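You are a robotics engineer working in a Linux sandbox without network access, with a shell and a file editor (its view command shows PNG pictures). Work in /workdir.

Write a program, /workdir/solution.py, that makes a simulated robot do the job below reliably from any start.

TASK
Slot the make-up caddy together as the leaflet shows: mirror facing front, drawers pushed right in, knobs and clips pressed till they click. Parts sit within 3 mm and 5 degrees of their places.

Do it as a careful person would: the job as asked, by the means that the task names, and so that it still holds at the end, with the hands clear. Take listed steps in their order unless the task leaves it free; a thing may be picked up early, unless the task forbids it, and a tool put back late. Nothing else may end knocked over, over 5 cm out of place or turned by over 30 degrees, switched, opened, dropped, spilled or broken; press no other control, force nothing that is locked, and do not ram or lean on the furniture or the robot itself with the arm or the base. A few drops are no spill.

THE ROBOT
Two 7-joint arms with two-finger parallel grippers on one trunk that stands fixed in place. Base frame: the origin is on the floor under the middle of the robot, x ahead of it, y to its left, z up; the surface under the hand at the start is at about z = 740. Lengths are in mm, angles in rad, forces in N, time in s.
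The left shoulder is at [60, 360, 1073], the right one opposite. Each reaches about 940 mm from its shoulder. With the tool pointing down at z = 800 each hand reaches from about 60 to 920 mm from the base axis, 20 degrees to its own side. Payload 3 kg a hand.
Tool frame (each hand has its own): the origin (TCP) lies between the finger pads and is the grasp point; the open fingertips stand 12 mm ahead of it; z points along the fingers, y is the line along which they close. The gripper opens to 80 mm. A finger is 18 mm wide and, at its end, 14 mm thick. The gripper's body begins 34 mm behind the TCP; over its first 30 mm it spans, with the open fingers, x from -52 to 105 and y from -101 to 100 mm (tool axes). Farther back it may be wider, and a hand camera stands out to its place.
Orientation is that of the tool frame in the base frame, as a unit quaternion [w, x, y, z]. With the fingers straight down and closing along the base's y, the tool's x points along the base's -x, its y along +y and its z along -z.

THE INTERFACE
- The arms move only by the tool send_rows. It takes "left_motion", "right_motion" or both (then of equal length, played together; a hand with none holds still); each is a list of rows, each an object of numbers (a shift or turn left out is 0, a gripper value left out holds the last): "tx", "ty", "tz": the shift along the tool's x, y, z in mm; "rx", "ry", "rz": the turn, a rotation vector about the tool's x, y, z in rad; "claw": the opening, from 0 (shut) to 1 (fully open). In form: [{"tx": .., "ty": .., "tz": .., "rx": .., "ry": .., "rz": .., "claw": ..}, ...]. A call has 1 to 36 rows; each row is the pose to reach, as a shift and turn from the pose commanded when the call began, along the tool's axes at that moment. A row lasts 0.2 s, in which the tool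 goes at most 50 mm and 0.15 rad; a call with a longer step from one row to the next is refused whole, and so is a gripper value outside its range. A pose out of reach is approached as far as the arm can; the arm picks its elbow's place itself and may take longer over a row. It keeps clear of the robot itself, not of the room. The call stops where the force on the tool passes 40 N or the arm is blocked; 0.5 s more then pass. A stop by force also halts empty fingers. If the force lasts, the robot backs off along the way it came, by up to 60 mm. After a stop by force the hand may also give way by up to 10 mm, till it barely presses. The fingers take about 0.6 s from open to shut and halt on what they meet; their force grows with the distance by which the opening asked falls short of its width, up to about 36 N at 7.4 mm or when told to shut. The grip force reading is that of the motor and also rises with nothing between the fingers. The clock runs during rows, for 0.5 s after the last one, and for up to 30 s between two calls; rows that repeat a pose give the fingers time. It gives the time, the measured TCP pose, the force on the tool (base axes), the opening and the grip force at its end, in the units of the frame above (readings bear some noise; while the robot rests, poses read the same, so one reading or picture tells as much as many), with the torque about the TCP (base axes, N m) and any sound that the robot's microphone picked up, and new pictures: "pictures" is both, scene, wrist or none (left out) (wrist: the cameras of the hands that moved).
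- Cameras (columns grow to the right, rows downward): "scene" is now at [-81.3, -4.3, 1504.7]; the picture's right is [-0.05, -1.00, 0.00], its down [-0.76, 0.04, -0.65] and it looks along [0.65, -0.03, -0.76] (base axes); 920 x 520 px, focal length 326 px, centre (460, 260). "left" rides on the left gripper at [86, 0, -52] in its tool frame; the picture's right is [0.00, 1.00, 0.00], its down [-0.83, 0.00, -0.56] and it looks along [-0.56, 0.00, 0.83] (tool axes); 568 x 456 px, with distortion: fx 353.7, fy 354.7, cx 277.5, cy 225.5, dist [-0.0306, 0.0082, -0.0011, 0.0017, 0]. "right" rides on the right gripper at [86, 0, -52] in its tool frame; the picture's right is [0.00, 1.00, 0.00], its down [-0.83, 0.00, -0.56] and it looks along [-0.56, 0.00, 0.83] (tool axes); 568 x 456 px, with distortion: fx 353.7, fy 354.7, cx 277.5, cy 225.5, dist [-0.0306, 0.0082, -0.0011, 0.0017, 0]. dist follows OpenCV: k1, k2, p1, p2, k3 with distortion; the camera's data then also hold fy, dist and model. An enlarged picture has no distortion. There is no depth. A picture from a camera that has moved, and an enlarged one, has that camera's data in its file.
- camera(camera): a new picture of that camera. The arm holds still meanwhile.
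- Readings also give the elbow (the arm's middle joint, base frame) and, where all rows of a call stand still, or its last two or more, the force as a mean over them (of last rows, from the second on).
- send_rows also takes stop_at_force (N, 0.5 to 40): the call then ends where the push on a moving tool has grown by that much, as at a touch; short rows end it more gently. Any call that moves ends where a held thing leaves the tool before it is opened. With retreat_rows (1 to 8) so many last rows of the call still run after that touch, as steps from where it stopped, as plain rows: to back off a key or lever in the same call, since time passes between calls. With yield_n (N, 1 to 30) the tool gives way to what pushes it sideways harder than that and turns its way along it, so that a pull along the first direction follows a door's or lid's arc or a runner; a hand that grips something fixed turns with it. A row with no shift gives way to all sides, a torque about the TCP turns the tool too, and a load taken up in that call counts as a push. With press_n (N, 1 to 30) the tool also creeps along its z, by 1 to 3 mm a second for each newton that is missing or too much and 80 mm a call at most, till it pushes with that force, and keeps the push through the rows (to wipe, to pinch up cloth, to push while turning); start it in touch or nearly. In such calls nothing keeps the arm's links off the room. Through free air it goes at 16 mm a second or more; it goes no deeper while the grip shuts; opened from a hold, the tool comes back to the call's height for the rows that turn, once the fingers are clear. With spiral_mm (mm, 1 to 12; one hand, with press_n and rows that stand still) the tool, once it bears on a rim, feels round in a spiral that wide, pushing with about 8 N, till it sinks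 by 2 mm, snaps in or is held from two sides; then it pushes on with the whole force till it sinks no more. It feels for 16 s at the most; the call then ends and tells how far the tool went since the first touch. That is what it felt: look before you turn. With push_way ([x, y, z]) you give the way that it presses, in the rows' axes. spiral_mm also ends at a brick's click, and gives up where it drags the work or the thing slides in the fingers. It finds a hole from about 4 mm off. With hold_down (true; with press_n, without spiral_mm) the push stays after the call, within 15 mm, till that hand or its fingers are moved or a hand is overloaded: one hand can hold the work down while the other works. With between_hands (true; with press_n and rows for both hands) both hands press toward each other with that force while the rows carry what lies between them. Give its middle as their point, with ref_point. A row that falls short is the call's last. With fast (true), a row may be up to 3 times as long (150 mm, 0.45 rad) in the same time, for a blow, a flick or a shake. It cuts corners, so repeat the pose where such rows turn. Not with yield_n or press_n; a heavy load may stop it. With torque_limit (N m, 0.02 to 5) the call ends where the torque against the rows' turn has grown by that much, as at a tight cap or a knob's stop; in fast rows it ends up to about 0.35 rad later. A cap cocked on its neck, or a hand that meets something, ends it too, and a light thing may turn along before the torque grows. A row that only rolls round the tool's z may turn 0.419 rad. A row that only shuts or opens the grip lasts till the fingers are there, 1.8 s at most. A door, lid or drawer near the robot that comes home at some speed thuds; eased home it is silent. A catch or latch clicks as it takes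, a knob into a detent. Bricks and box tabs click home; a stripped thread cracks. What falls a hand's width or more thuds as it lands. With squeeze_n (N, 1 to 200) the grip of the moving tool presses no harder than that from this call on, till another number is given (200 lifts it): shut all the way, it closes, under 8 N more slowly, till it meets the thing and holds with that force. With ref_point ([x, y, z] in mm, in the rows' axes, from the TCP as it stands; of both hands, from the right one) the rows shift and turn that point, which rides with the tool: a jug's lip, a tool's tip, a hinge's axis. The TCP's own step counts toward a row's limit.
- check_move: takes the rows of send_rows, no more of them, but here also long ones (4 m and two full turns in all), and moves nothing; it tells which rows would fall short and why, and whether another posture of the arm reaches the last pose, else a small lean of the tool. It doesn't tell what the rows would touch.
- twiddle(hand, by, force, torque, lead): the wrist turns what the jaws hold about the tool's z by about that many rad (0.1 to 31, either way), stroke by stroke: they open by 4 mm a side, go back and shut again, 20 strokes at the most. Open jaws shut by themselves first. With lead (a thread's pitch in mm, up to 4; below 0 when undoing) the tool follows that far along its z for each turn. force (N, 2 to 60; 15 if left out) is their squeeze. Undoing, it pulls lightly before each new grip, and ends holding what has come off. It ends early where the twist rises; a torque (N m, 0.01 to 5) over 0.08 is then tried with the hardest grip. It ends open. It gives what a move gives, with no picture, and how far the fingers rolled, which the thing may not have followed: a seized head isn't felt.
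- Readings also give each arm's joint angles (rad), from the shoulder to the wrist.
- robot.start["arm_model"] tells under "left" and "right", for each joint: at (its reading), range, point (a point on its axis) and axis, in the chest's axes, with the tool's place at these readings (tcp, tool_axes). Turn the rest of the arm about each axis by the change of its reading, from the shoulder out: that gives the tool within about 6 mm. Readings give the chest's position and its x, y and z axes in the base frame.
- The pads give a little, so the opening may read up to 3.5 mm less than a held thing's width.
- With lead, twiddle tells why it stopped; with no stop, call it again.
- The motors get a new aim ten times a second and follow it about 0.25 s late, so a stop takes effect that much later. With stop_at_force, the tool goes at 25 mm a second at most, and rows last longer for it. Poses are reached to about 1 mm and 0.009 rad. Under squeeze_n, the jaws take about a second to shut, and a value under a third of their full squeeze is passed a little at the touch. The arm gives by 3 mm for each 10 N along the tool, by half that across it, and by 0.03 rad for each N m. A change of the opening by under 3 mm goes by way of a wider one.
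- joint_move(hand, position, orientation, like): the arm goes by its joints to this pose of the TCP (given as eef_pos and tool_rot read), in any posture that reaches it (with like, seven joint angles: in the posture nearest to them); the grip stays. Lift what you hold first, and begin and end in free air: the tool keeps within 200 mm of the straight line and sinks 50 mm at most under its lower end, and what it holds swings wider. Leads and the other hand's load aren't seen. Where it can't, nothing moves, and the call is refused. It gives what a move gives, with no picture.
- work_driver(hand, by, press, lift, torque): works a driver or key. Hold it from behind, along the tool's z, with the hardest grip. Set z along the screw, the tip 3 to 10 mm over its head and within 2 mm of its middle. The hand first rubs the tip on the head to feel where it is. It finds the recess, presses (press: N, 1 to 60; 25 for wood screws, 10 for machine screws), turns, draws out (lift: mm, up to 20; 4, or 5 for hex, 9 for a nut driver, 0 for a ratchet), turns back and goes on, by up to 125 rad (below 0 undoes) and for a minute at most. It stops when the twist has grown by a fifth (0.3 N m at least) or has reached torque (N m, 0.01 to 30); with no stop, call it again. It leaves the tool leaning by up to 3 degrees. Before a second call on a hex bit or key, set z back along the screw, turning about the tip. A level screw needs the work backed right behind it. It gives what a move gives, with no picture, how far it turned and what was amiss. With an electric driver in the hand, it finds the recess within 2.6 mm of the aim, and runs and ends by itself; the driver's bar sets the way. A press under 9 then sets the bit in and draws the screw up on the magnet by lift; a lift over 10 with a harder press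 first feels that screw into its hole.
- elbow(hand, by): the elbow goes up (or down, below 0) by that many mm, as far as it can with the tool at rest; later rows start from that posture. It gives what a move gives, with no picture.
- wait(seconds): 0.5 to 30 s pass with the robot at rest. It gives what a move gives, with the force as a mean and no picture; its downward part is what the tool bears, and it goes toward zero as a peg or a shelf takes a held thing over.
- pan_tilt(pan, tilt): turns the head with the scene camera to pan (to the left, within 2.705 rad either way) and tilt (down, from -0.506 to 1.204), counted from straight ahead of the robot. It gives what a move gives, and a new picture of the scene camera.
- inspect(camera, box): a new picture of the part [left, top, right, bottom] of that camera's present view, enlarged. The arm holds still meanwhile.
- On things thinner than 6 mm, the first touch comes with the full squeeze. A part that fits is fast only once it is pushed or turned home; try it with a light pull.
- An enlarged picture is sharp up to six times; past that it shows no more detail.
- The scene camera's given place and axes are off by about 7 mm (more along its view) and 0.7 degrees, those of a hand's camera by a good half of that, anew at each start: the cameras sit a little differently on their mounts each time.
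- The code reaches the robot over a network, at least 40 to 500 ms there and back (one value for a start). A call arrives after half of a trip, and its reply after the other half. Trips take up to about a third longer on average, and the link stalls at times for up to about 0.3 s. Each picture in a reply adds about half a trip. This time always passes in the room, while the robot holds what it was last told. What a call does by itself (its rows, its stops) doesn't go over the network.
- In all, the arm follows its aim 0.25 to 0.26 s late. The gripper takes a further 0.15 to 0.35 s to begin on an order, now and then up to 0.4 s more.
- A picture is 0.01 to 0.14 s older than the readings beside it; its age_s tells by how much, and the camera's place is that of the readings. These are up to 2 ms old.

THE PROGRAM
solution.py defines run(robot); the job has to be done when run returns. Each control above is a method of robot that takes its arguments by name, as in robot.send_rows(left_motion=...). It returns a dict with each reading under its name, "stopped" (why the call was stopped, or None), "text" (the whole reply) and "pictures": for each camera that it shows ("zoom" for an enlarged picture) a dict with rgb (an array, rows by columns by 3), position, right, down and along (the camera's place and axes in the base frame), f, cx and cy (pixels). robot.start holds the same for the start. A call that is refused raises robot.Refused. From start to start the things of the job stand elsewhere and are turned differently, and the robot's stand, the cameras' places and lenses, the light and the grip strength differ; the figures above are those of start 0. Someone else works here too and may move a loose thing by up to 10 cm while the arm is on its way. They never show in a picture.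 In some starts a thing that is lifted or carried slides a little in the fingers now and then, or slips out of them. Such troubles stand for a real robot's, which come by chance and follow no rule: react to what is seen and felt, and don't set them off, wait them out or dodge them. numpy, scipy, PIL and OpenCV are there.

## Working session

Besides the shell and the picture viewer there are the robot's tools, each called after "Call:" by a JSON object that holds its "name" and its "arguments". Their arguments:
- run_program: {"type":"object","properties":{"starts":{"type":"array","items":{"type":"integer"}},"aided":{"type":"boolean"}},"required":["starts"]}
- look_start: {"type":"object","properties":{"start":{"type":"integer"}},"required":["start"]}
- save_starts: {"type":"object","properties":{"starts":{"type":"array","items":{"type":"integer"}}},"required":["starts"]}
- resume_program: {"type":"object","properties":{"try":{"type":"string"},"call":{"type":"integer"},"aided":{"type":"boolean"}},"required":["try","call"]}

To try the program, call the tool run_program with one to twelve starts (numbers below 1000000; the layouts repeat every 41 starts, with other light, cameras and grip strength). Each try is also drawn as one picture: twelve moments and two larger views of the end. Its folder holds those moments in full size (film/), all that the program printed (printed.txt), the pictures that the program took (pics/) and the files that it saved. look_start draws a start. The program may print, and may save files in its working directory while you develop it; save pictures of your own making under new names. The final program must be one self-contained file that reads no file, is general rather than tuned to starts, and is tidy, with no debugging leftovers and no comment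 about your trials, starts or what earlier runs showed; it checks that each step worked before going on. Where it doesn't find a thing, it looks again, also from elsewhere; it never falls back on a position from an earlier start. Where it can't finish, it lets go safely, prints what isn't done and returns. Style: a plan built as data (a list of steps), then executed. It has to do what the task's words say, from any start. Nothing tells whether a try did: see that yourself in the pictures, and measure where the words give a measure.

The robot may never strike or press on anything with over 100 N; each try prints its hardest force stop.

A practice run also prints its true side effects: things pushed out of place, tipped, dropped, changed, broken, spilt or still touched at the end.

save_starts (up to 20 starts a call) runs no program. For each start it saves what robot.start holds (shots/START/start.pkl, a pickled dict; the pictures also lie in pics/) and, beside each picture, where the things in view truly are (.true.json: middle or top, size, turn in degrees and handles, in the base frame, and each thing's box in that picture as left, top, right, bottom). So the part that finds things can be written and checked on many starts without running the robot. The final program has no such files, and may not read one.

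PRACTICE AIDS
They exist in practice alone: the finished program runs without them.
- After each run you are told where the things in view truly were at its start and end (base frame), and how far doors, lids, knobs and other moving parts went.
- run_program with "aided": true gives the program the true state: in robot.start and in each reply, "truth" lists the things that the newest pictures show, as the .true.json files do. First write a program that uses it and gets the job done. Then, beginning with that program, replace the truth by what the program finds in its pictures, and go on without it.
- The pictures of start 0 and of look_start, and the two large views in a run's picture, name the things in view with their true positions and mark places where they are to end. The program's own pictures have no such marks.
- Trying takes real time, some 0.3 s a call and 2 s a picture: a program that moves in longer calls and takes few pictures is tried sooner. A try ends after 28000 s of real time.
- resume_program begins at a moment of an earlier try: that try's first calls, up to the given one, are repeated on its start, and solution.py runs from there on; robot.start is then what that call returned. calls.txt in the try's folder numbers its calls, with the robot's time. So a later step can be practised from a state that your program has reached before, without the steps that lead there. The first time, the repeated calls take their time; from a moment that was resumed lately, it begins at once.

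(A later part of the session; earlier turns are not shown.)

Call:
{"name": "run_program", "arguments": {"starts": [14,15,16,17,18,19,20,21,22,23], "aided": true}}

```text
start 14: the program ran to its end; ended at 2354 s after 1205 calls; force stops 0; side effects: none; picture: runs/027_start14/film.png
truly, at the start (base frame, mm): caddy base middle [496.0, -61.0, 746.0], turned -126.0 degrees; sloping side wall middle [578.0, 238.0, 792.0], turned -90.0 degrees; left post wall middle [578.0, 151.0, 830.0], turned -90.0 degrees; sloping side wall middle [578.0, 196.0, 792.0], turned -90.0 degrees; right post wall middle [578.0, 115.0, 830.0], turned -90.0 degrees; pocket front middle [701.0, 240.0, 772.0], turned 90.0 degrees; pocket divider middle [746.0, 240.0, 782.0], turned 90.0 degrees; pocket front middle [701.0, 144.0, 772.0], turned -90.0 degrees; pocket divider middle [746.0, 144.0, 782.0], turned -90.0 degrees; arched mirror middle [790.0, 192.0, 783.0], turned -90.0 degrees; long back board middle [793.0, -75.0, 788.0], turned -90.0 degrees; drawer shelf middle [734.0, -304.0, 754.0], turned -90.0 degrees; window board middle [724.0, -427.0, 758.0], turned -90.0 degrees; small drawer middle [475.0, -290.0, 759.0], turned -85.0 degrees; small drawer middle [477.0, -434.0, 759.0], turned -106.0 degrees; brush cup middle [341.0, 243.0, 790.0], turned 98.0 degrees
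truly, at the end (base frame, mm): caddy base middle [490.0, 13.0, 746.0], turned 1.0 degrees; sloping side wall middle [376.0, 11.0, 790.0], turned 1.0 degrees; left post wall middle [444.0, 12.0, 828.0], turned 1.0 degrees; sloping side wall middle [603.0, 15.0, 790.0], turned 1.0 degrees; right post wall middle [536.0, 14.0, 828.0], turned 1.0 degrees; pocket front middle [403.0, -35.0, 770.0], turned -179.0 degrees; pocket divider middle [402.0, 11.0, 780.0], turned -179.0 degrees; pocket front middle [578.0, -32.0, 770.0], turned 1.0 degrees; pocket divider middle [577.0, 14.0, 780.0], turned 1.0 degrees; arched mirror middle [490.0, 32.0, 901.0], turned 1.0 degrees; long back board middle [489.0, 60.0, 794.0], turned -179.0 degrees; window board middle [490.0, 5.0, 843.0], turned 1.0 degrees; small drawer middle [490.0, 7.0, 820.0], turned 1.0 degrees; small drawer middle [490.0, 7.0, 771.0], turned 1.0 degrees; brush cup middle [409.0, 35.0, 802.0], turned 1.0 degrees; drawer knob middle [491.0, -49.0, 771.0], turned -179.0 degrees
drops planned {'mirror': 3, 'right side wall': 5}
right post wall: 0.5 mm and 0.1 degrees from its place
left post wall: 0.4 mm and 0.1 degrees from its place
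DEV DROP right side wall from [598. -63. 901.]
right side wall: dev drop.
right side wall: 0.5 mm and 0.2 degrees from its place
left side wall: 0.6 mm and 0.3 degrees from its place
back board: 1.1 mm and 0.5 degrees from its place
right pocket front: 0.2 mm and 1.2 degrees from its place
left pocket front: 0.6 mm and 0.5 degrees from its place
right divider: 0.3 mm and 0.3 degrees from its place
left divider: 0.6 mm and 0.2 degrees from its place
shelf: 1.1 mm and 0.2 degrees from its place
window board: 0.9 mm and 0.1 degrees from its place
lower drawer: the caddy is not where it was.
lower drawer: the lower drawer does not sit right.
lower drawer: 0.6 mm and 0.1 degrees from its place
upper drawer: 1.4 mm and 1.3 degrees from its place
lower knob: 0.7 mm and 0.2 degrees from its place
upper knob: 0.7 mm and 0.3 degrees from its place
DEV DROP mirror from [ 501.   34. 1001.]
mirror: dev drop.
mirror: 1.7 mm and 0.4 degrees from its place
right clip: 0.8 mm and 1.5 degrees from its place
left clip: 1.0 mm and 1.1 degrees from its place
cup: 0.5 mm and 0.5 degrees from its place
shelf: 0.5 mm and 0.2 degrees from its place
The caddy is assembled.

start 15: the program ran to its end; ended at 2285 s after 1183 calls; force stops 0; side effects: none; picture: runs/027_start15/film.png
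truly, at the start (base frame, mm): caddy base middle [553.0, -49.0, 746.0], turned 78.0 degrees; sloping side wall middle [578.0, 238.0, 792.0], turned -90.0 degrees; left post wall middle [578.0, 151.0, 830.0], turned -90.0 degrees; sloping side wall middle [578.0, 196.0, 792.0], turned -90.0 degrees; right post wall middle [578.0, 115.0, 830.0], turned -90.0 degrees; pocket front middle [701.0, 240.0, 772.0], turned 90.0 degrees; pocket divider middle [746.0, 240.0, 782.0], turned 90.0 degrees; pocket front middle [701.0, 144.0, 772.0], turned -90.0 degrees; pocket divider middle [746.0, 144.0, 782.0], turned -90.0 degrees; arched mirror middle [790.0, 192.0, 783.0], turned -90.0 degrees; long back board middle [793.0, -75.0, 788.0], turned -90.0 degrees; drawer shelf middle [730.0, -301.0, 758.0], turned -95.0 degrees; window board middle [724.0, -427.0, 758.0], turned -90.0 degrees; small drawer middle [606.0, -314.0, 759.0], turned -91.0 degrees; small drawer middle [488.0, -443.0, 759.0], turned -102.0 degrees; brush cup middle [740.0, 340.0, 790.0], turned -135.0 degrees
truly, at the end (base frame, mm): caddy base middle [486.0, -56.0, 746.0], turned 0.0 degrees; sloping side wall middle [372.0, -55.0, 790.0], turned -1.0 degrees; left post wall middle [440.0, -56.0, 828.0], turned 0.0 degrees; sloping side wall middle [599.0, -56.0, 790.0], turned -1.0 degrees; right post wall middle [532.0, -56.0, 828.0], turned -1.0 degrees; pocket front middle [398.0, -101.0, 770.0], turned 180.0 degrees; pocket divider middle [398.0, -55.0, 780.0], turned 180.0 degrees; pocket front middle [573.0, -102.0, 770.0], turned 0.0 degrees; pocket divider middle [574.0, -56.0, 780.0], turned 0.0 degrees; arched mirror middle [487.0, -36.0, 901.0], turned 0.0 degrees; long back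 board middle [486.0, -9.0, 794.0], turned 0.0 degrees; window board middle [486.0, -63.0, 843.0], turned 0.0 degrees; small drawer middle [486.0, -62.0, 771.0], turned 0.0 degrees; small drawer middle [486.0, -62.0, 820.0], turned 0.0 degrees; brush cup middle [404.0, -32.0, 802.0], turned -1.0 degrees; drawer knob middle [486.0, -117.0, 820.0], turned 180.0 degrees
drops planned {'right clip': 2, 'right divider': 3}
right post wall: 0.3 mm and 0.4 degrees from its place
left post wall: 1.0 mm and 0.1 degrees from its place
right side wall: 0.5 mm and 0.5 degrees from its place
left side wall: 0.4 mm and 0.3 degrees from its place
back board: 0.9 mm and 0.3 degrees from its place
right pocket front: 0.5 mm and 0.5 degrees from its place
left pocket front: 0.5 mm and 0.8 degrees from its place
DEV DROP right divider from [682.  71. 991.]
right divider: dev drop.
right divider: 0.5 mm and 0.2 degrees from its place
left divider: 0.7 mm and 0.1 degrees from its place
shelf: 0.1 mm and 0.1 degrees from its place
window board: 0.8 mm and 0.2 degrees from its place
lower drawer: 0.7 mm and 0.3 degrees from its place
upper drawer: 1.2 mm and 1.3 degrees from its place
lower knob: 2.2 mm and 0.6 degrees from its place
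upper knob: 0.5 mm and 0.8 degrees from its place
mirror: 1.0 mm and 0.2 degrees from its place
DEV DROP right clip from [587. 300. 982.]
right clip: dev drop.
right clip: 0.7 mm and 1.1 degrees from its place
left clip: 0.8 mm and 0.8 degrees from its place
cup: 0.9 mm and 1.1 degrees from its place
upper drawer: 0.9 mm and 0.5 degrees from its place
The caddy is assembled.

start 16: the program ran to its end; ended at 2013 s after 1039 calls; force stops 0; side effects: none; picture: runs/027_start16/film.png
truly, at the start (base frame, mm): caddy base middle [489.0, -84.0, 746.0], turned -165.0 degrees; sloping side wall middle [578.0, 238.0, 792.0], turned -90.0 degrees; left post wall middle [578.0, 152.0, 830.0], turned -90.0 degrees; sloping side wall middle [578.0, 196.0, 792.0], turned -90.0 degrees; right post wall middle [578.0, 115.0, 830.0], turned -90.0 degrees; pocket front middle [701.0, 240.0, 772.0], turned 90.0 degrees; pocket divider middle [746.0, 240.0, 782.0], turned 90.0 degrees; pocket front middle [701.0, 144.0, 772.0], turned -90.0 degrees; pocket divider middle [746.0, 144.0, 782.0], turned -90.0 degrees; arched mirror middle [790.0, 192.0, 783.0], turned -90.0 degrees; long back board middle [793.0, -75.0, 788.0], turned -90.0 degrees; drawer shelf middle [726.0, -290.0, 758.0], turned -90.0 degrees; window board middle [724.0, -427.0, 758.0], turned -90.0 degrees; small drawer middle [553.0, -265.0, 759.0], turned -71.0 degrees; small drawer middle [491.0, -438.0, 759.0], turned -110.0 degrees; brush cup middle [409.0, 196.0, 790.0], turned 134.0 degrees
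truly, at the end (base frame, mm): caddy base middle [486.0, -51.0, 746.0], turned 0.0 degrees; sloping side wall middle [372.0, -50.0, 790.0], turned -1.0 degrees; left post wall middle [440.0, -51.0, 828.0], turned 0.0 degrees; sloping side wall middle [599.0, -51.0, 790.0], turned 0.0 degrees; right post wall middle [532.0, -51.0, 828.0], turned 0.0 degrees; pocket front middle [398.0, -96.0, 770.0], turned 180.0 degrees; pocket divider middle [398.0, -50.0, 780.0], turned 180.0 degrees; pocket front middle [573.0, -97.0, 770.0], turned 0.0 degrees; pocket divider middle [573.0, -51.0, 780.0], turned 0.0 degrees; arched mirror middle [486.0, -31.0, 901.0], turned 0.0 degrees; long back board middle [486.0, -4.0, 794.0], turned 0.0 degrees; window board middle [486.0, -58.0, 843.0], turned -180.0 degrees; small drawer middle [486.0, -57.0, 771.0], turned 0.0 degrees; small drawer middle [486.0, -56.0, 820.0], turned 0.0 degrees; brush cup middle [405.0, -28.0, 802.0], turned -1.0 degrees; drawer knob middle [486.0, -112.0, 820.0], turned 180.0 degrees
drops planned {'window board': 2, 'left clip': 3}
right post wall: 0.4 mm and 0.2 degrees from its place
left post wall: 0.5 mm and 0.2 degrees from its place
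right side wall: 0.6 mm and 0.3 degrees from its place
left side wall: 0.7 mm and 0.2 degrees from its place
back board: 0.7 mm and 0.5 degrees from its place
right pocket front: 0.3 mm and 0.3 degrees from its place
left pocket front: 0.3 mm and 0.6 degrees from its place
right divider: 0.7 mm and 0.1 degrees from its place
left divider: 0.2 mm and 0.2 degrees from its place
shelf: 0.7 mm and 0.1 degrees from its place
DEV DROP window board from [ 580. -146. 1204.]
window board: dev drop.
window board: 0.6 mm and 0.1 degrees from its place
lower drawer: 0.6 mm and 0.2 degrees from its place
upper drawer: 0.7 mm and 0.6 degrees from its place
lower knob: 0.6 mm and 0.5 degrees from its place
upper knob: 1.0 mm and 0.7 degrees from its place
mirror: 0.4 mm and 0.8 degrees from its place
right clip: 1.2 mm and 1.1 degrees from its place
DEV DROP left clip from [438. -31. 961.]
left clip: dev drop.
left clip: 0.7 mm and 0.5 degrees from its place
cup: 1.6 mm and 1.6 degrees from its place
The caddy is assembled.

start 17: the program ran to its end; ended at 2033 s after 1140 calls; force stops 0; side effects: none; picture: runs/027_start17/film.png
truly, at the start (base frame, mm): caddy base middle [477.0, -26.0, 746.0], turned 22.0 degrees; sloping side wall middle [578.0, 238.0, 792.0], turned -90.0 degrees; left post wall middle [578.0, 152.0, 830.0], turned -90.0 degrees; sloping side wall middle [578.0, 196.0, 792.0], turned -90.0 degrees; right post wall middle [578.0, 115.0, 830.0], turned -90.0 degrees; pocket front middle [701.0, 240.0, 772.0], turned 90.0 degrees; pocket divider middle [746.0, 240.0, 782.0], turned 90.0 degrees; pocket front middle [701.0, 144.0, 772.0], turned -90.0 degrees; pocket divider middle [746.0, 144.0, 782.0], turned -90.0 degrees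; arched mirror middle [790.0, 192.0, 783.0], turned -90.0 degrees; long back board middle [793.0, -75.0, 788.0], turned -90.0 degrees; drawer shelf middle [726.0, -290.0, 758.0], turned -90.0 degrees; window board middle [724.0, -427.0, 758.0], turned -90.0 degrees; small drawer middle [455.0, -295.0, 759.0], turned -95.0 degrees; small drawer middle [573.0, -453.0, 759.0], turned -97.0 degrees; brush cup middle [412.0, 294.0, 790.0], turned 22.0 degrees
truly, at the end (base frame, mm): caddy base middle [489.0, -50.0, 746.0], turned 0.0 degrees; sloping side wall middle [376.0, -50.0, 790.0], turned 0.0 degrees; left post wall middle [444.0, -50.0, 828.0], turned 0.0 degrees; sloping side wall middle [603.0, -50.0, 790.0], turned 0.0 degrees; right post wall middle [535.0, -50.0, 828.0], turned 0.0 degrees; pocket front middle [402.0, -96.0, 770.0], turned 180.0 degrees; pocket divider middle [402.0, -50.0, 780.0], turned 180.0 degrees; pocket front middle [577.0, -96.0, 770.0], turned 0.0 degrees; pocket divider middle [577.0, -50.0, 780.0], turned 0.0 degrees; arched mirror middle [489.0, -30.0, 901.0], turned 0.0 degrees; long back board middle [489.0, -3.0, 794.0], turned 0.0 degrees; window board middle [489.0, -58.0, 843.0], turned 0.0 degrees; small drawer middle [490.0, -56.0, 771.0], turned 0.0 degrees; small drawer middle [490.0, -56.0, 820.0], turned 0.0 degrees; brush cup middle [407.0, -27.0, 802.0], turned 180.0 degrees; drawer knob middle [490.0, -111.0, 820.0], turned -180.0 degrees
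drops planned {'lower drawer': 4, 'upper drawer': 1}
right post wall: 0.6 mm and 0.3 degrees from its place
left post wall: the left post wall slipped out of the fingers.
left post wall: 1.1 mm and 0.5 degrees from its place
right side wall: 1.0 mm and 0.4 degrees from its place
left side wall: 0.3 mm and 0.1 degrees from its place
back board: 0.7 mm and 0.6 degrees from its place
right pocket front: 0.7 mm and 0.7 degrees from its place
left pocket front: 0.7 mm and 0.3 degrees from its place
right divider: 0.5 mm and 0.2 degrees from its place
left divider: 0.5 mm and 0.2 degrees from its place
shelf: 0.7 mm and 0.2 degrees from its place
window board: the window board slipped out of the fingers.
window board: 1.2 mm and 0.2 degrees from its place
DEV DROP lower drawer from [ 456. -218.  920.]
lower drawer: dev drop.
lower drawer: 0.8 mm and 0.2 degrees from its place
DEV DROP upper drawer from [ 551. -362.  800.]
upper drawer: dev drop.
upper drawer: 0.6 mm and 0.8 degrees from its place
lower knob: 1.6 mm and 0.6 degrees from its place
upper knob: 0.8 mm and 0.4 degrees from its place
mirror: 0.8 mm and 0.2 degrees from its place
right clip: 0.2 mm and 0.8 degrees from its place
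left clip: 1.0 mm and 0.3 degrees from its place
cup: 2.0 mm and 0.5 degrees from its place
The caddy is assembled.

start 18: the program ran to its end; ended at 2016 s after 1135 calls; force stops 0; side effects: none; picture: runs/027_start18/film.png
truly, at the start (base frame, mm): caddy base middle [457.0, -112.0, 746.0], turned 153.0 degrees; sloping side wall middle [578.0, 238.0, 792.0], turned -90.0 degrees; left post wall middle [578.0, 151.0, 830.0], turned -90.0 degrees; sloping side wall middle [578.0, 196.0, 792.0], turned -90.0 degrees; right post wall middle [578.0, 115.0, 830.0], turned -90.0 degrees; pocket front middle [701.0, 240.0, 772.0], turned 90.0 degrees; pocket divider middle [746.0, 240.0, 782.0], turned 90.0 degrees; pocket front middle [701.0, 144.0, 772.0], turned -90.0 degrees; pocket divider middle [746.0, 144.0, 782.0], turned -90.0 degrees; arched mirror middle [790.0, 192.0, 783.0], turned -90.0 degrees; long back board middle [793.0, -75.0, 788.0], turned -90.0 degrees; drawer shelf middle [726.0, -290.0, 758.0], turned -90.0 degrees; window board middle [724.0, -427.0, 758.0], turned -90.0 degrees; small drawer middle [538.0, -299.0, 759.0], turned -86.0 degrees; small drawer middle [561.0, -432.0, 759.0], turned -90.0 degrees; brush cup middle [723.0, 333.0, 790.0], turned 165.0 degrees
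truly, at the end (base frame, mm): caddy base middle [488.0, -50.0, 746.0], turned 2.0 degrees; sloping side wall middle [375.0, -54.0, 790.0], turned 2.0 degrees; left post wall middle [442.0, -52.0, 828.0], turned 2.0 degrees; sloping side wall middle [602.0, -47.0, 790.0], turned 2.0 degrees; right post wall middle [534.0, -49.0, 828.0], turned 2.0 degrees; pocket front middle [402.0, -99.0, 770.0], turned -179.0 degrees; pocket divider middle [401.0, -53.0, 780.0], turned -179.0 degrees; pocket front middle [577.0, -94.0, 770.0], turned 2.0 degrees; pocket divider middle [576.0, -48.0, 780.0], turned 2.0 degrees; arched mirror middle [488.0, -31.0, 901.0], turned 2.0 degrees; long back board middle [487.0, -3.0, 794.0], turned -178.0 degrees; window board middle [489.0, -58.0, 843.0], turned 2.0 degrees; small drawer middle [488.0, -57.0, 771.0], turned 2.0 degrees; small drawer middle [489.0, -56.0, 820.0], turned 2.0 degrees; brush cup middle [406.0, -29.0, 802.0], turned 2.0 degrees; drawer knob middle [490.0, -112.0, 771.0], turned -178.0 degrees
drops planned {'right side wall': 5, 'left clip': 1}
right post wall: 0.5 mm and 0.2 degrees from its place
left post wall: 0.8 mm and 0.2 degrees from its place
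DEV DROP right side wall from [599. -63. 902.]
right side wall: dev drop.
right side wall: 0.2 mm and 0.2 degrees from its place
left side wall: 1.2 mm and 0.4 degrees from its place
back board: 1.1 mm and 0.3 degrees from its place
right pocket front: 0.4 mm and 1.1 degrees from its place
left pocket front: 0.5 mm and 0.1 degrees from its place
right divider: 0.7 mm and 0.2 degrees from its place
left divider: 0.1 mm and 0.1 degrees from its place
shelf: 1.5 mm and 0.4 degrees from its place
window board: 0.4 mm and 0.2 degrees from its place
lower drawer: 0.8 mm and 0.3 degrees from its place
upper drawer: 0.7 mm and 0.6 degrees from its place
lower knob: 1.0 mm and 0.6 degrees from its place
upper knob: 0.9 mm and 0.7 degrees from its place
mirror: the mirror does not go in.
mirror: 0.9 mm and 0.6 degrees from its place
right clip: 0.6 mm and 1.1 degrees from its place
DEV DROP left clip from [ 680. -201.  972.]
left clip: dev drop.
left clip: 2.4 mm and 0.7 degrees from its place
cup: 1.4 mm and 0.5 degrees from its place
The caddy is assembled.

start 19: the program ran to its end; ended at 1864 s after 1052 calls; force stops 0; side effects: none; picture: runs/027_start19/film.png
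truly, at the start (base frame, mm): caddy base middle [497.0, -146.0, 746.0], turned 111.0 degrees; sloping side wall middle [578.0, 138.0, 792.0], turned -90.0 degrees; left post wall middle [578.0, 52.0, 830.0], turned -90.0 degrees; sloping side wall middle [578.0, 96.0, 792.0], turned -90.0 degrees; right post wall middle [578.0, 15.0, 830.0], turned -90.0 degrees; pocket front middle [701.0, 140.0, 772.0], turned 90.0 degrees; pocket divider middle [746.0, 140.0, 782.0], turned 90.0 degrees; pocket front middle [701.0, 44.0, 772.0], turned -90.0 degrees; pocket divider middle [746.0, 44.0, 782.0], turned -90.0 degrees; arched mirror middle [790.0, 92.0, 783.0], turned -90.0 degrees; long back board middle [793.0, -175.0, 788.0], turned -90.0 degrees; drawer shelf middle [733.0, -399.0, 758.0], turned -91.0 degrees; window board middle [724.0, -527.0, 758.0], turned -90.0 degrees; small drawer middle [561.0, -373.0, 759.0], turned -95.0 degrees; small drawer middle [488.0, -516.0, 759.0], turned -74.0 degrees; brush cup middle [620.0, 260.0, 790.0], turned -69.0 degrees
truly, at the end (base frame, mm): caddy base middle [485.0, -87.0, 746.0], turned 0.0 degrees; sloping side wall middle [371.0, -88.0, 790.0], turned 0.0 degrees; left post wall middle [439.0, -88.0, 828.0], turned 0.0 degrees; sloping side wall middle [598.0, -87.0, 790.0], turned 0.0 degrees; right post wall middle [531.0, -87.0, 828.0], turned 0.0 degrees; pocket front middle [397.0, -134.0, 770.0], turned 180.0 degrees; pocket divider middle [397.0, -88.0, 780.0], turned 180.0 degrees; pocket front middle [572.0, -133.0, 770.0], turned 0.0 degrees; pocket divider middle [572.0, -87.0, 780.0], turned 0.0 degrees; arched mirror middle [484.0, -68.0, 901.0], turned 0.0 degrees; long back board middle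 [485.0, -40.0, 794.0], turned 0.0 degrees; window board middle [485.0, -95.0, 843.0], turned 1.0 degrees; small drawer middle [485.0, -93.0, 820.0], turned 0.0 degrees; small drawer middle [485.0, -94.0, 771.0], turned 0.0 degrees; brush cup middle [402.0, -65.0, 802.0], turned -180.0 degrees; drawer knob middle [485.0, -149.0, 820.0], turned -180.0 degrees
drops planned {'mirror': 4, 'lower drawer': 2}
right post wall: 0.9 mm and 0.1 degrees from its place
left post wall: 0.9 mm and 0.2 degrees from its place
right side wall: 0.7 mm and 0.3 degrees from its place
left side wall: 0.4 mm and 0.2 degrees from its place
back board: 0.7 mm and 0.3 degrees from its place
right pocket front: 1.0 mm and 0.7 degrees from its place
left pocket front: 0.4 mm and 0.4 degrees from its place
right divider: 1.3 mm and 0.3 degrees from its place
left divider: 0.3 mm and 0.1 degrees from its place
shelf: 0.6 mm and 0.4 degrees from its place
window board: 0.8 mm and 0.0 degrees from its place
DEV DROP lower drawer from [ 522. -419.  887.]
lower drawer: dev drop.
lower drawer: 1.1 mm and 0.5 degrees from its place
upper drawer: 0.6 mm and 0.1 degrees from its place
lower knob: 1.3 mm and 0.5 degrees from its place
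upper knob: 0.8 mm and 0.2 degrees from its place
DEV DROP mirror from [483. -67. 979.]
mirror: dev drop.
mirror: 1.2 mm and 0.1 degrees from its place
right clip: 0.4 mm and 1.4 degrees from its place
left clip: 0.4 mm and 1.9 degrees from its place
cup: 1.7 mm and 0.3 degrees from its place
upper drawer: 0.7 mm and 1.4 degrees from its place
The caddy is assembled.

start 20: the program ran to its end; ended at 2039 s after 1096 calls; force stops 0; side effects: none; picture: runs/027_start20/film.png
truly, at the start (base frame, mm): caddy base middle [567.0, -106.0, 746.0], turned 142.0 degrees; sloping side wall middle [628.0, 188.0, 792.0], turned -90.0 degrees; left post wall middle [628.0, 101.0, 830.0], turned -90.0 degrees; sloping side wall middle [628.0, 146.0, 792.0], turned -90.0 degrees; right post wall middle [628.0, 65.0, 830.0], turned -90.0 degrees; pocket front middle [751.0, 190.0, 772.0], turned 90.0 degrees; pocket divider middle [796.0, 190.0, 782.0], turned 90.0 degrees; pocket front middle [751.0, 94.0, 772.0], turned -90.0 degrees; pocket divider middle [796.0, 94.0, 782.0], turned -90.0 degrees; arched mirror middle [840.0, 142.0, 783.0], turned -90.0 degrees; long back board middle [843.0, -125.0, 788.0], turned -90.0 degrees; drawer shelf middle [772.0, -348.0, 758.0], turned -95.0 degrees; window board middle [774.0, -477.0, 758.0], turned -90.0 degrees; small drawer middle [539.0, -333.0, 759.0], turned -75.0 degrees; small drawer middle [594.0, -502.0, 759.0], turned -113.0 degrees; brush cup middle [413.0, 147.0, 790.0], turned 132.0 degrees
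truly, at the end (base frame, mm): caddy base middle [487.0, -54.0, 746.0], turned 0.0 degrees; sloping side wall middle [374.0, -54.0, 790.0], turned 0.0 degrees; left post wall middle [441.0, -54.0, 828.0], turned 0.0 degrees; sloping side wall middle [601.0, -55.0, 790.0], turned 0.0 degrees; right post wall middle [533.0, -55.0, 828.0], turned 0.0 degrees; pocket front middle [400.0, -100.0, 770.0], turned 180.0 degrees; pocket divider middle [400.0, -54.0, 780.0], turned 180.0 degrees; pocket front middle [575.0, -101.0, 770.0], turned 0.0 degrees; pocket divider middle [575.0, -55.0, 780.0], turned 0.0 degrees; arched mirror middle [487.0, -35.0, 901.0], turned 0.0 degrees; long back board middle [487.0, -7.0, 794.0], turned 180.0 degrees; window board middle [488.0, -62.0, 843.0], turned 0.0 degrees; small drawer middle [487.0, -61.0, 771.0], turned 0.0 degrees; small drawer middle [487.0, -60.0, 820.0], turned 0.0 degrees; brush cup middle [407.0, -31.0, 802.0], turned -1.0 degrees; drawer knob middle [487.0, -116.0, 771.0], turned 180.0 degrees
drops planned {'left pocket front': 1, 'lower knob': 2}
right post wall: 0.6 mm and 0.1 degrees from its place
left post wall: 0.5 mm and 0.2 degrees from its place
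right side wall: 0.7 mm and 0.4 degrees from its place
left side wall: 0.5 mm and 0.2 degrees from its place
back board: 0.6 mm and 0.5 degrees from its place
right pocket front: 0.3 mm and 1.0 degrees from its place
DEV DROP left pocket front from [751. 190. 944.]
left pocket front: dev drop.
left pocket front: 0.6 mm and 0.3 degrees from its place
right divider: 0.5 mm and 0.4 degrees from its place
left divider: 0.4 mm and 0.1 degrees from its place
shelf: 0.7 mm and 0.2 degrees from its place
window board: 0.6 mm and 0.1 degrees from its place
lower drawer: 0.6 mm and 0.6 degrees from its place
upper drawer: 2.0 mm and 1.1 degrees from its place
DEV DROP lower knob from [ 782. -153.  883.]
lower knob: dev drop.
lower knob: 0.6 mm and 0.6 degrees from its place
upper knob: 0.9 mm and 0.6 degrees from its place
mirror: 0.3 mm and 0.5 degrees from its place
right clip: 0.9 mm and 0.8 degrees from its place
left clip: 1.4 mm and 1.3 degrees from its place
cup: 1.7 mm and 1.4 degrees from its place
The caddy is assembled.

start 21: the program ran to its end; ended at 1825 s after 1047 calls; force stops 0; side effects: none; picture: runs/027_start21/film.png
truly, at the start (base frame, mm): caddy base middle [501.0, -26.0, 746.0], turned 18.0 degrees; sloping side wall middle [628.0, 238.0, 792.0], turned -90.0 degrees; left post wall middle [628.0, 152.0, 830.0], turned -90.0 degrees; sloping side wall middle [628.0, 196.0, 792.0], turned -90.0 degrees; right post wall middle [628.0, 115.0, 830.0], turned -90.0 degrees; pocket front middle [751.0, 240.0, 772.0], turned 90.0 degrees; pocket divider middle [796.0, 240.0, 782.0], turned 90.0 degrees; pocket front middle [751.0, 144.0, 772.0], turned -90.0 degrees; pocket divider middle [796.0, 144.0, 782.0], turned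 -90.0 degrees; arched mirror middle [840.0, 192.0, 783.0], turned -90.0 degrees; long back board middle [843.0, -75.0, 788.0], turned -90.0 degrees; drawer shelf middle [776.0, -290.0, 758.0], turned -90.0 degrees; window board middle [774.0, -427.0, 758.0], turned -90.0 degrees; small drawer middle [643.0, -273.0, 759.0], turned -80.0 degrees; small drawer middle [537.0, -403.0, 759.0], turned -67.0 degrees; brush cup middle [454.0, 267.0, 790.0], turned -165.0 degrees
truly, at the end (base frame, mm): caddy base middle [488.0, -47.0, 746.0], turned -1.0 degrees; sloping side wall middle [374.0, -46.0, 790.0], turned -1.0 degrees; left post wall middle [442.0, -47.0, 828.0], turned -1.0 degrees; sloping side wall middle [602.0, -48.0, 790.0], turned -1.0 degrees; right post wall middle [534.0, -47.0, 828.0], turned -1.0 degrees; pocket front middle [400.0, -92.0, 770.0], turned 179.0 degrees; pocket divider middle [400.0, -46.0, 780.0], turned 179.0 degrees; pocket front middle [575.0, -94.0, 770.0], turned 0.0 degrees; pocket divider middle [576.0, -48.0, 780.0], turned 0.0 degrees; arched mirror middle [488.0, -27.0, 901.0], turned 0.0 degrees; long back board middle [489.0, 0.0, 794.0], turned -1.0 degrees; window board middle [488.0, -54.0, 843.0], turned 0.0 degrees; small drawer middle [487.0, -53.0, 820.0], turned -1.0 degrees; small drawer middle [488.0, -53.0, 771.0], turned -1.0 degrees; brush cup middle [408.0, -22.0, 802.0], turned -2.0 degrees; drawer knob middle [487.0, -108.0, 820.0], turned 179.0 degrees
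drops planned {'right clip': 5, 'window board': 1}
right post wall: 0.1 mm and 0.2 degrees from its place
left post wall: 0.4 mm and 0.2 degrees from its place
right side wall: 0.3 mm and 0.2 degrees from its place
left side wall: 0.6 mm and 0.3 degrees from its place
back board: 1.0 mm and 0.4 degrees from its place
right pocket front: 0.4 mm and 0.6 degrees from its place
left pocket front: 0.5 mm and 0.5 degrees from its place
right divider: 0.7 mm and 0.2 degrees from its place
left divider: 0.1 mm and 0.3 degrees from its place
shelf: 1.1 mm and 0.2 degrees from its place
DEV DROP window board from [ 774. -427.  956.]
window board: dev drop.
window board: 0.6 mm and 0.1 degrees from its place
lower drawer: 0.7 mm and 0.3 degrees from its place
upper drawer: 0.9 mm and 0.3 degrees from its place
lower knob: 0.8 mm and 0.4 degrees from its place
upper knob: 0.6 mm and 0.8 degrees from its place
mirror: 0.5 mm and 0.3 degrees from its place
DEV DROP right clip from [536. -27. 960.]
right clip: dev drop.
right clip: 1.2 mm and 0.4 degrees from its place
left clip: 0.7 mm and 0.8 degrees from its place
cup: there is no room to grip the cup.
cup: 1.4 mm and 1.7 degrees from its place
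upper drawer: 1.7 mm and 0.5 degrees from its place
The caddy is assembled.

start 22: the program ran to its end; ended at 2444 s after 1170 calls; force stops 0; side effects: none; picture: runs/027_start22/film.png
truly, at the start (base frame, mm): caddy base middle [439.0, -125.0, 746.0], turned 22.0 degrees; sloping side wall middle [578.0, 188.0, 792.0], turned -90.0 degrees; left post wall middle [578.0, 102.0, 830.0], turned -90.0 degrees; sloping side wall middle [578.0, 146.0, 792.0], turned -90.0 degrees; right post wall middle [578.0, 65.0, 830.0], turned -90.0 degrees; pocket front middle [701.0, 190.0, 772.0], turned 90.0 degrees; pocket divider middle [746.0, 190.0, 782.0], turned 90.0 degrees; pocket front middle [701.0, 94.0, 772.0], turned -90.0 degrees; pocket divider middle [746.0, 94.0, 782.0], turned -90.0 degrees; arched mirror middle [790.0, 142.0, 783.0], turned -90.0 degrees; long back board middle [793.0, -125.0, 788.0], turned -90.0 degrees; drawer shelf middle [725.0, -350.0, 758.0], turned -86.0 degrees; window board middle [724.0, -477.0, 758.0], turned -90.0 degrees; small drawer middle [576.0, -321.0, 759.0], turned -96.0 degrees; small drawer middle [438.0, -413.0, 759.0], turned -108.0 degrees; brush cup middle [684.0, 297.0, 790.0], turned 26.0 degrees
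truly, at the end (base frame, mm): caddy base middle [486.0, -56.0, 746.0], turned 0.0 degrees; sloping side wall middle [373.0, -57.0, 790.0], turned 0.0 degrees; left post wall middle [441.0, -57.0, 828.0], turned 0.0 degrees; sloping side wall middle [600.0, -56.0, 790.0], turned 0.0 degrees; right post wall middle [533.0, -56.0, 828.0], turned 0.0 degrees; pocket front middle [399.0, -102.0, 770.0], turned -180.0 degrees; pocket divider middle [399.0, -56.0, 780.0], turned -180.0 degrees; pocket front middle [574.0, -102.0, 770.0], turned 0.0 degrees; pocket divider middle [574.0, -56.0, 780.0], turned 0.0 degrees; arched mirror middle [486.0, -37.0, 901.0], turned 1.0 degrees; long back board middle [487.0, -9.0, 794.0], turned -180.0 degrees; window board middle [487.0, -64.0, 843.0], turned 1.0 degrees; small drawer middle [487.0, -62.0, 771.0], turned 0.0 degrees; small drawer middle [487.0, -62.0, 820.0], turned 0.0 degrees; brush cup middle [406.0, -34.0, 802.0], turned 180.0 degrees; drawer knob middle [487.0, -118.0, 820.0], turned -180.0 degrees
drops planned {'right divider': 4, 'upper drawer': 5}
right post wall: 0.7 mm and 0.1 degrees from its place
left post wall: 0.5 mm and 0.1 degrees from its place
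right side wall: 0.3 mm and 0.3 degrees from its place
left side wall: 0.1 mm and 0.5 degrees from its place
back board: 0.5 mm and 0.5 degrees from its place
right pocket front: 0.3 mm and 0.8 degrees from its place
left pocket front: 0.7 mm and 0.6 degrees from its place
DEV DROP right divider from [626. -12. 994.]
right divider: dev drop.
right divider: the right divider slipped out of the fingers.
right divider: 0.6 mm and 0.1 degrees from its place
left divider: 0.9 mm and 0.1 degrees from its place
shelf: 0.5 mm and 0.1 degrees from its place
window board: 1.1 mm and 0.2 degrees from its place
lower drawer: 0.7 mm and 0.1 degrees from its place
DEV DROP upper drawer from [ 456. -254.  912.]
upper drawer: dev drop.
upper drawer: 0.5 mm and 0.4 degrees from its place
lower knob: 0.9 mm and 0.5 degrees from its place
upper knob: 0.9 mm and 0.6 degrees from its place
mirror: 1.5 mm and 0.3 degrees from its place
right clip: 0.1 mm and 1.1 degrees from its place
left clip: there is no room to grip the left clip.
left clip: 0.7 mm and 0.4 degrees from its place
cup: 1.7 mm and 1.1 degrees from its place
The caddy is assembled.

start 23: the program ran to its end; ended at 2361 s after 1180 calls; force stops 0; side effects: none; picture: runs/027_start23/film.png
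truly, at the start (base frame, mm): caddy base middle [478.0, -22.0, 746.0], turned 29.0 degrees; sloping side wall middle [578.0, 238.0, 792.0], turned -90.0 degrees; left post wall middle [578.0, 152.0, 830.0], turned -90.0 degrees; sloping side wall middle [578.0, 196.0, 792.0], turned -90.0 degrees; right post wall middle [578.0, 115.0, 830.0], turned -90.0 degrees; pocket front middle [701.0, 240.0, 772.0], turned 90.0 degrees; pocket divider middle [746.0, 240.0, 782.0], turned 90.0 degrees; pocket front middle [701.0, 144.0, 772.0], turned -90.0 degrees; pocket divider middle [746.0, 144.0, 782.0], turned -90.0 degrees; arched mirror middle [790.0, 192.0, 783.0], turned -90.0 degrees; long back board middle [793.0, -75.0, 788.0], turned -90.0 degrees; drawer shelf middle [724.0, -281.0, 758.0], turned -91.0 degrees; window board middle [724.0, -423.0, 758.0], turned -87.0 degrees; small drawer middle [553.0, -286.0, 759.0], turned -74.0 degrees; small drawer middle [527.0, -418.0, 759.0], turned -78.0 degrees; brush cup middle [596.0, 293.0, 790.0], turned -166.0 degrees
truly, at the end (base frame, mm): caddy base middle [487.0, -50.0, 746.0], turned 1.0 degrees; sloping side wall middle [373.0, -51.0, 790.0], turned 1.0 degrees; left post wall middle [441.0, -50.0, 828.0], turned 1.0 degrees; sloping side wall middle [600.0, -48.0, 790.0], turned 1.0 degrees; right post wall middle [533.0, -49.0, 828.0], turned 1.0 degrees; pocket front middle [400.0, -97.0, 770.0], turned -180.0 degrees; pocket divider middle [399.0, -51.0, 780.0], turned -180.0 degrees; pocket front middle [575.0, -95.0, 770.0], turned 1.0 degrees; pocket divider middle [575.0, -49.0, 780.0], turned 1.0 degrees; arched mirror middle [487.0, -30.0, 901.0], turned 1.0 degrees; long back board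 middle [487.0, -3.0, 794.0], turned 1.0 degrees; window board middle [487.0, -57.0, 843.0], turned 1.0 degrees; small drawer middle [487.0, -56.0, 771.0], turned 1.0 degrees; small drawer middle [488.0, -55.0, 820.0], turned 1.0 degrees; brush cup middle [405.0, -28.0, 802.0], turned 1.0 degrees; drawer knob middle [488.0, -112.0, 771.0], turned -179.0 degrees
drops planned {'right divider': 4, 'mirror': 2}
right post wall: 0.5 mm and 0.1 degrees from its place
left post wall: 0.1 mm and 0.1 degrees from its place
right side wall: 0.5 mm and 0.3 degrees from its place
left side wall: 0.7 mm and 0.2 degrees from its place
back board: 1.1 mm and 0.1 degrees from its place
right pocket front: 0.6 mm and 1.3 degrees from its place
left pocket front: 1.1 mm and 0.4 degrees from its place
DEV DROP right divider from [634.  15. 991.]
right divider: dev drop.
right divider: 0.6 mm and 0.2 degrees from its place
left divider: 0.8 mm and 0.3 degrees from its place
shelf: 0.8 mm and 0.5 degrees from its place
window board: 1.0 mm and 0.3 degrees from its place
lower drawer: 0.9 mm and 0.5 degrees from its place
upper drawer: 1.1 mm and 1.3 degrees from its place
lower knob: 0.7 mm and 0.6 degrees from its place
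upper knob: 1.1 mm and 0.3 degrees from its place
DEV DROP mirror from [ 711.   94. 1007.]
mirror: dev drop.
mirror: 0.8 mm and 0.2 degrees from its place
right clip: 0.7 mm and 0.2 degrees from its place
left clip: 0.3 mm and 1.6 degrees from its place
cup: 1.1 mm and 0.6 degrees from its place
The caddy is assembled.
```

```bash
cd /workdir; ls; ls src; wc -l src/*; ls -d runs/* tries/* 2>/dev/null | tail -20; cat dev/show.sh
```

```text
dev
pics
runs
shots
solution.py
src
src_bak_0100
src_bak_2000
src_bak_2100
src_bak_2130
src_bak_2300
start0
10_frames.py
20_shapes.py
30_vision.py
40_arms.py
50_bench.py
60_survey.py
70_take.py
72_regrasp.py
75_turn.py
77_room.py
80_set.py
90_plan.py
   122 src/10_frames.py
   375 src/20_shapes.py
   394 src/30_vision.py
   279 src/40_arms.py
   265 src/50_bench.py
   107 src/60_survey.py
   172 src/70_take.py
   155 src/72_regrasp.py
    63 src/75_turn.py
   246 src/77_room.py
   298 src/80_set.py
   201 src/90_plan.py
  2677 total
runs/024_start12
runs/024_start13
runs/024_start3
runs/024_start4
runs/024_start5
runs/024_start7
runs/024_start8
runs/024_start9
runs/025_start9
runs/026_start9
runs/027_start14
runs/027_start15
runs/027_start16
runs/027_start17
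runs/027_start18
runs/027_start19
runs/027_start20
runs/027_start21
runs/027_start22
runs/027_start23
#!/bin/bash
# show.sh RUN FROM [TO]
sed -n "/== step $2 /,/== step ${3:-99} \|^end clock/p" /workdir/runs/$1*/log.txt | grep -v "send_ n1 .*w [2-8][0-9]\.\|joint n1.*w [0-9.]* *$" | sed "s/ T \[[^]]*\]//; s/{'stop_at_force': \([0-9.]*\)}/<\1>/; s/  */ /g; s/send_ //" | cut -c1-${W:-170}
```

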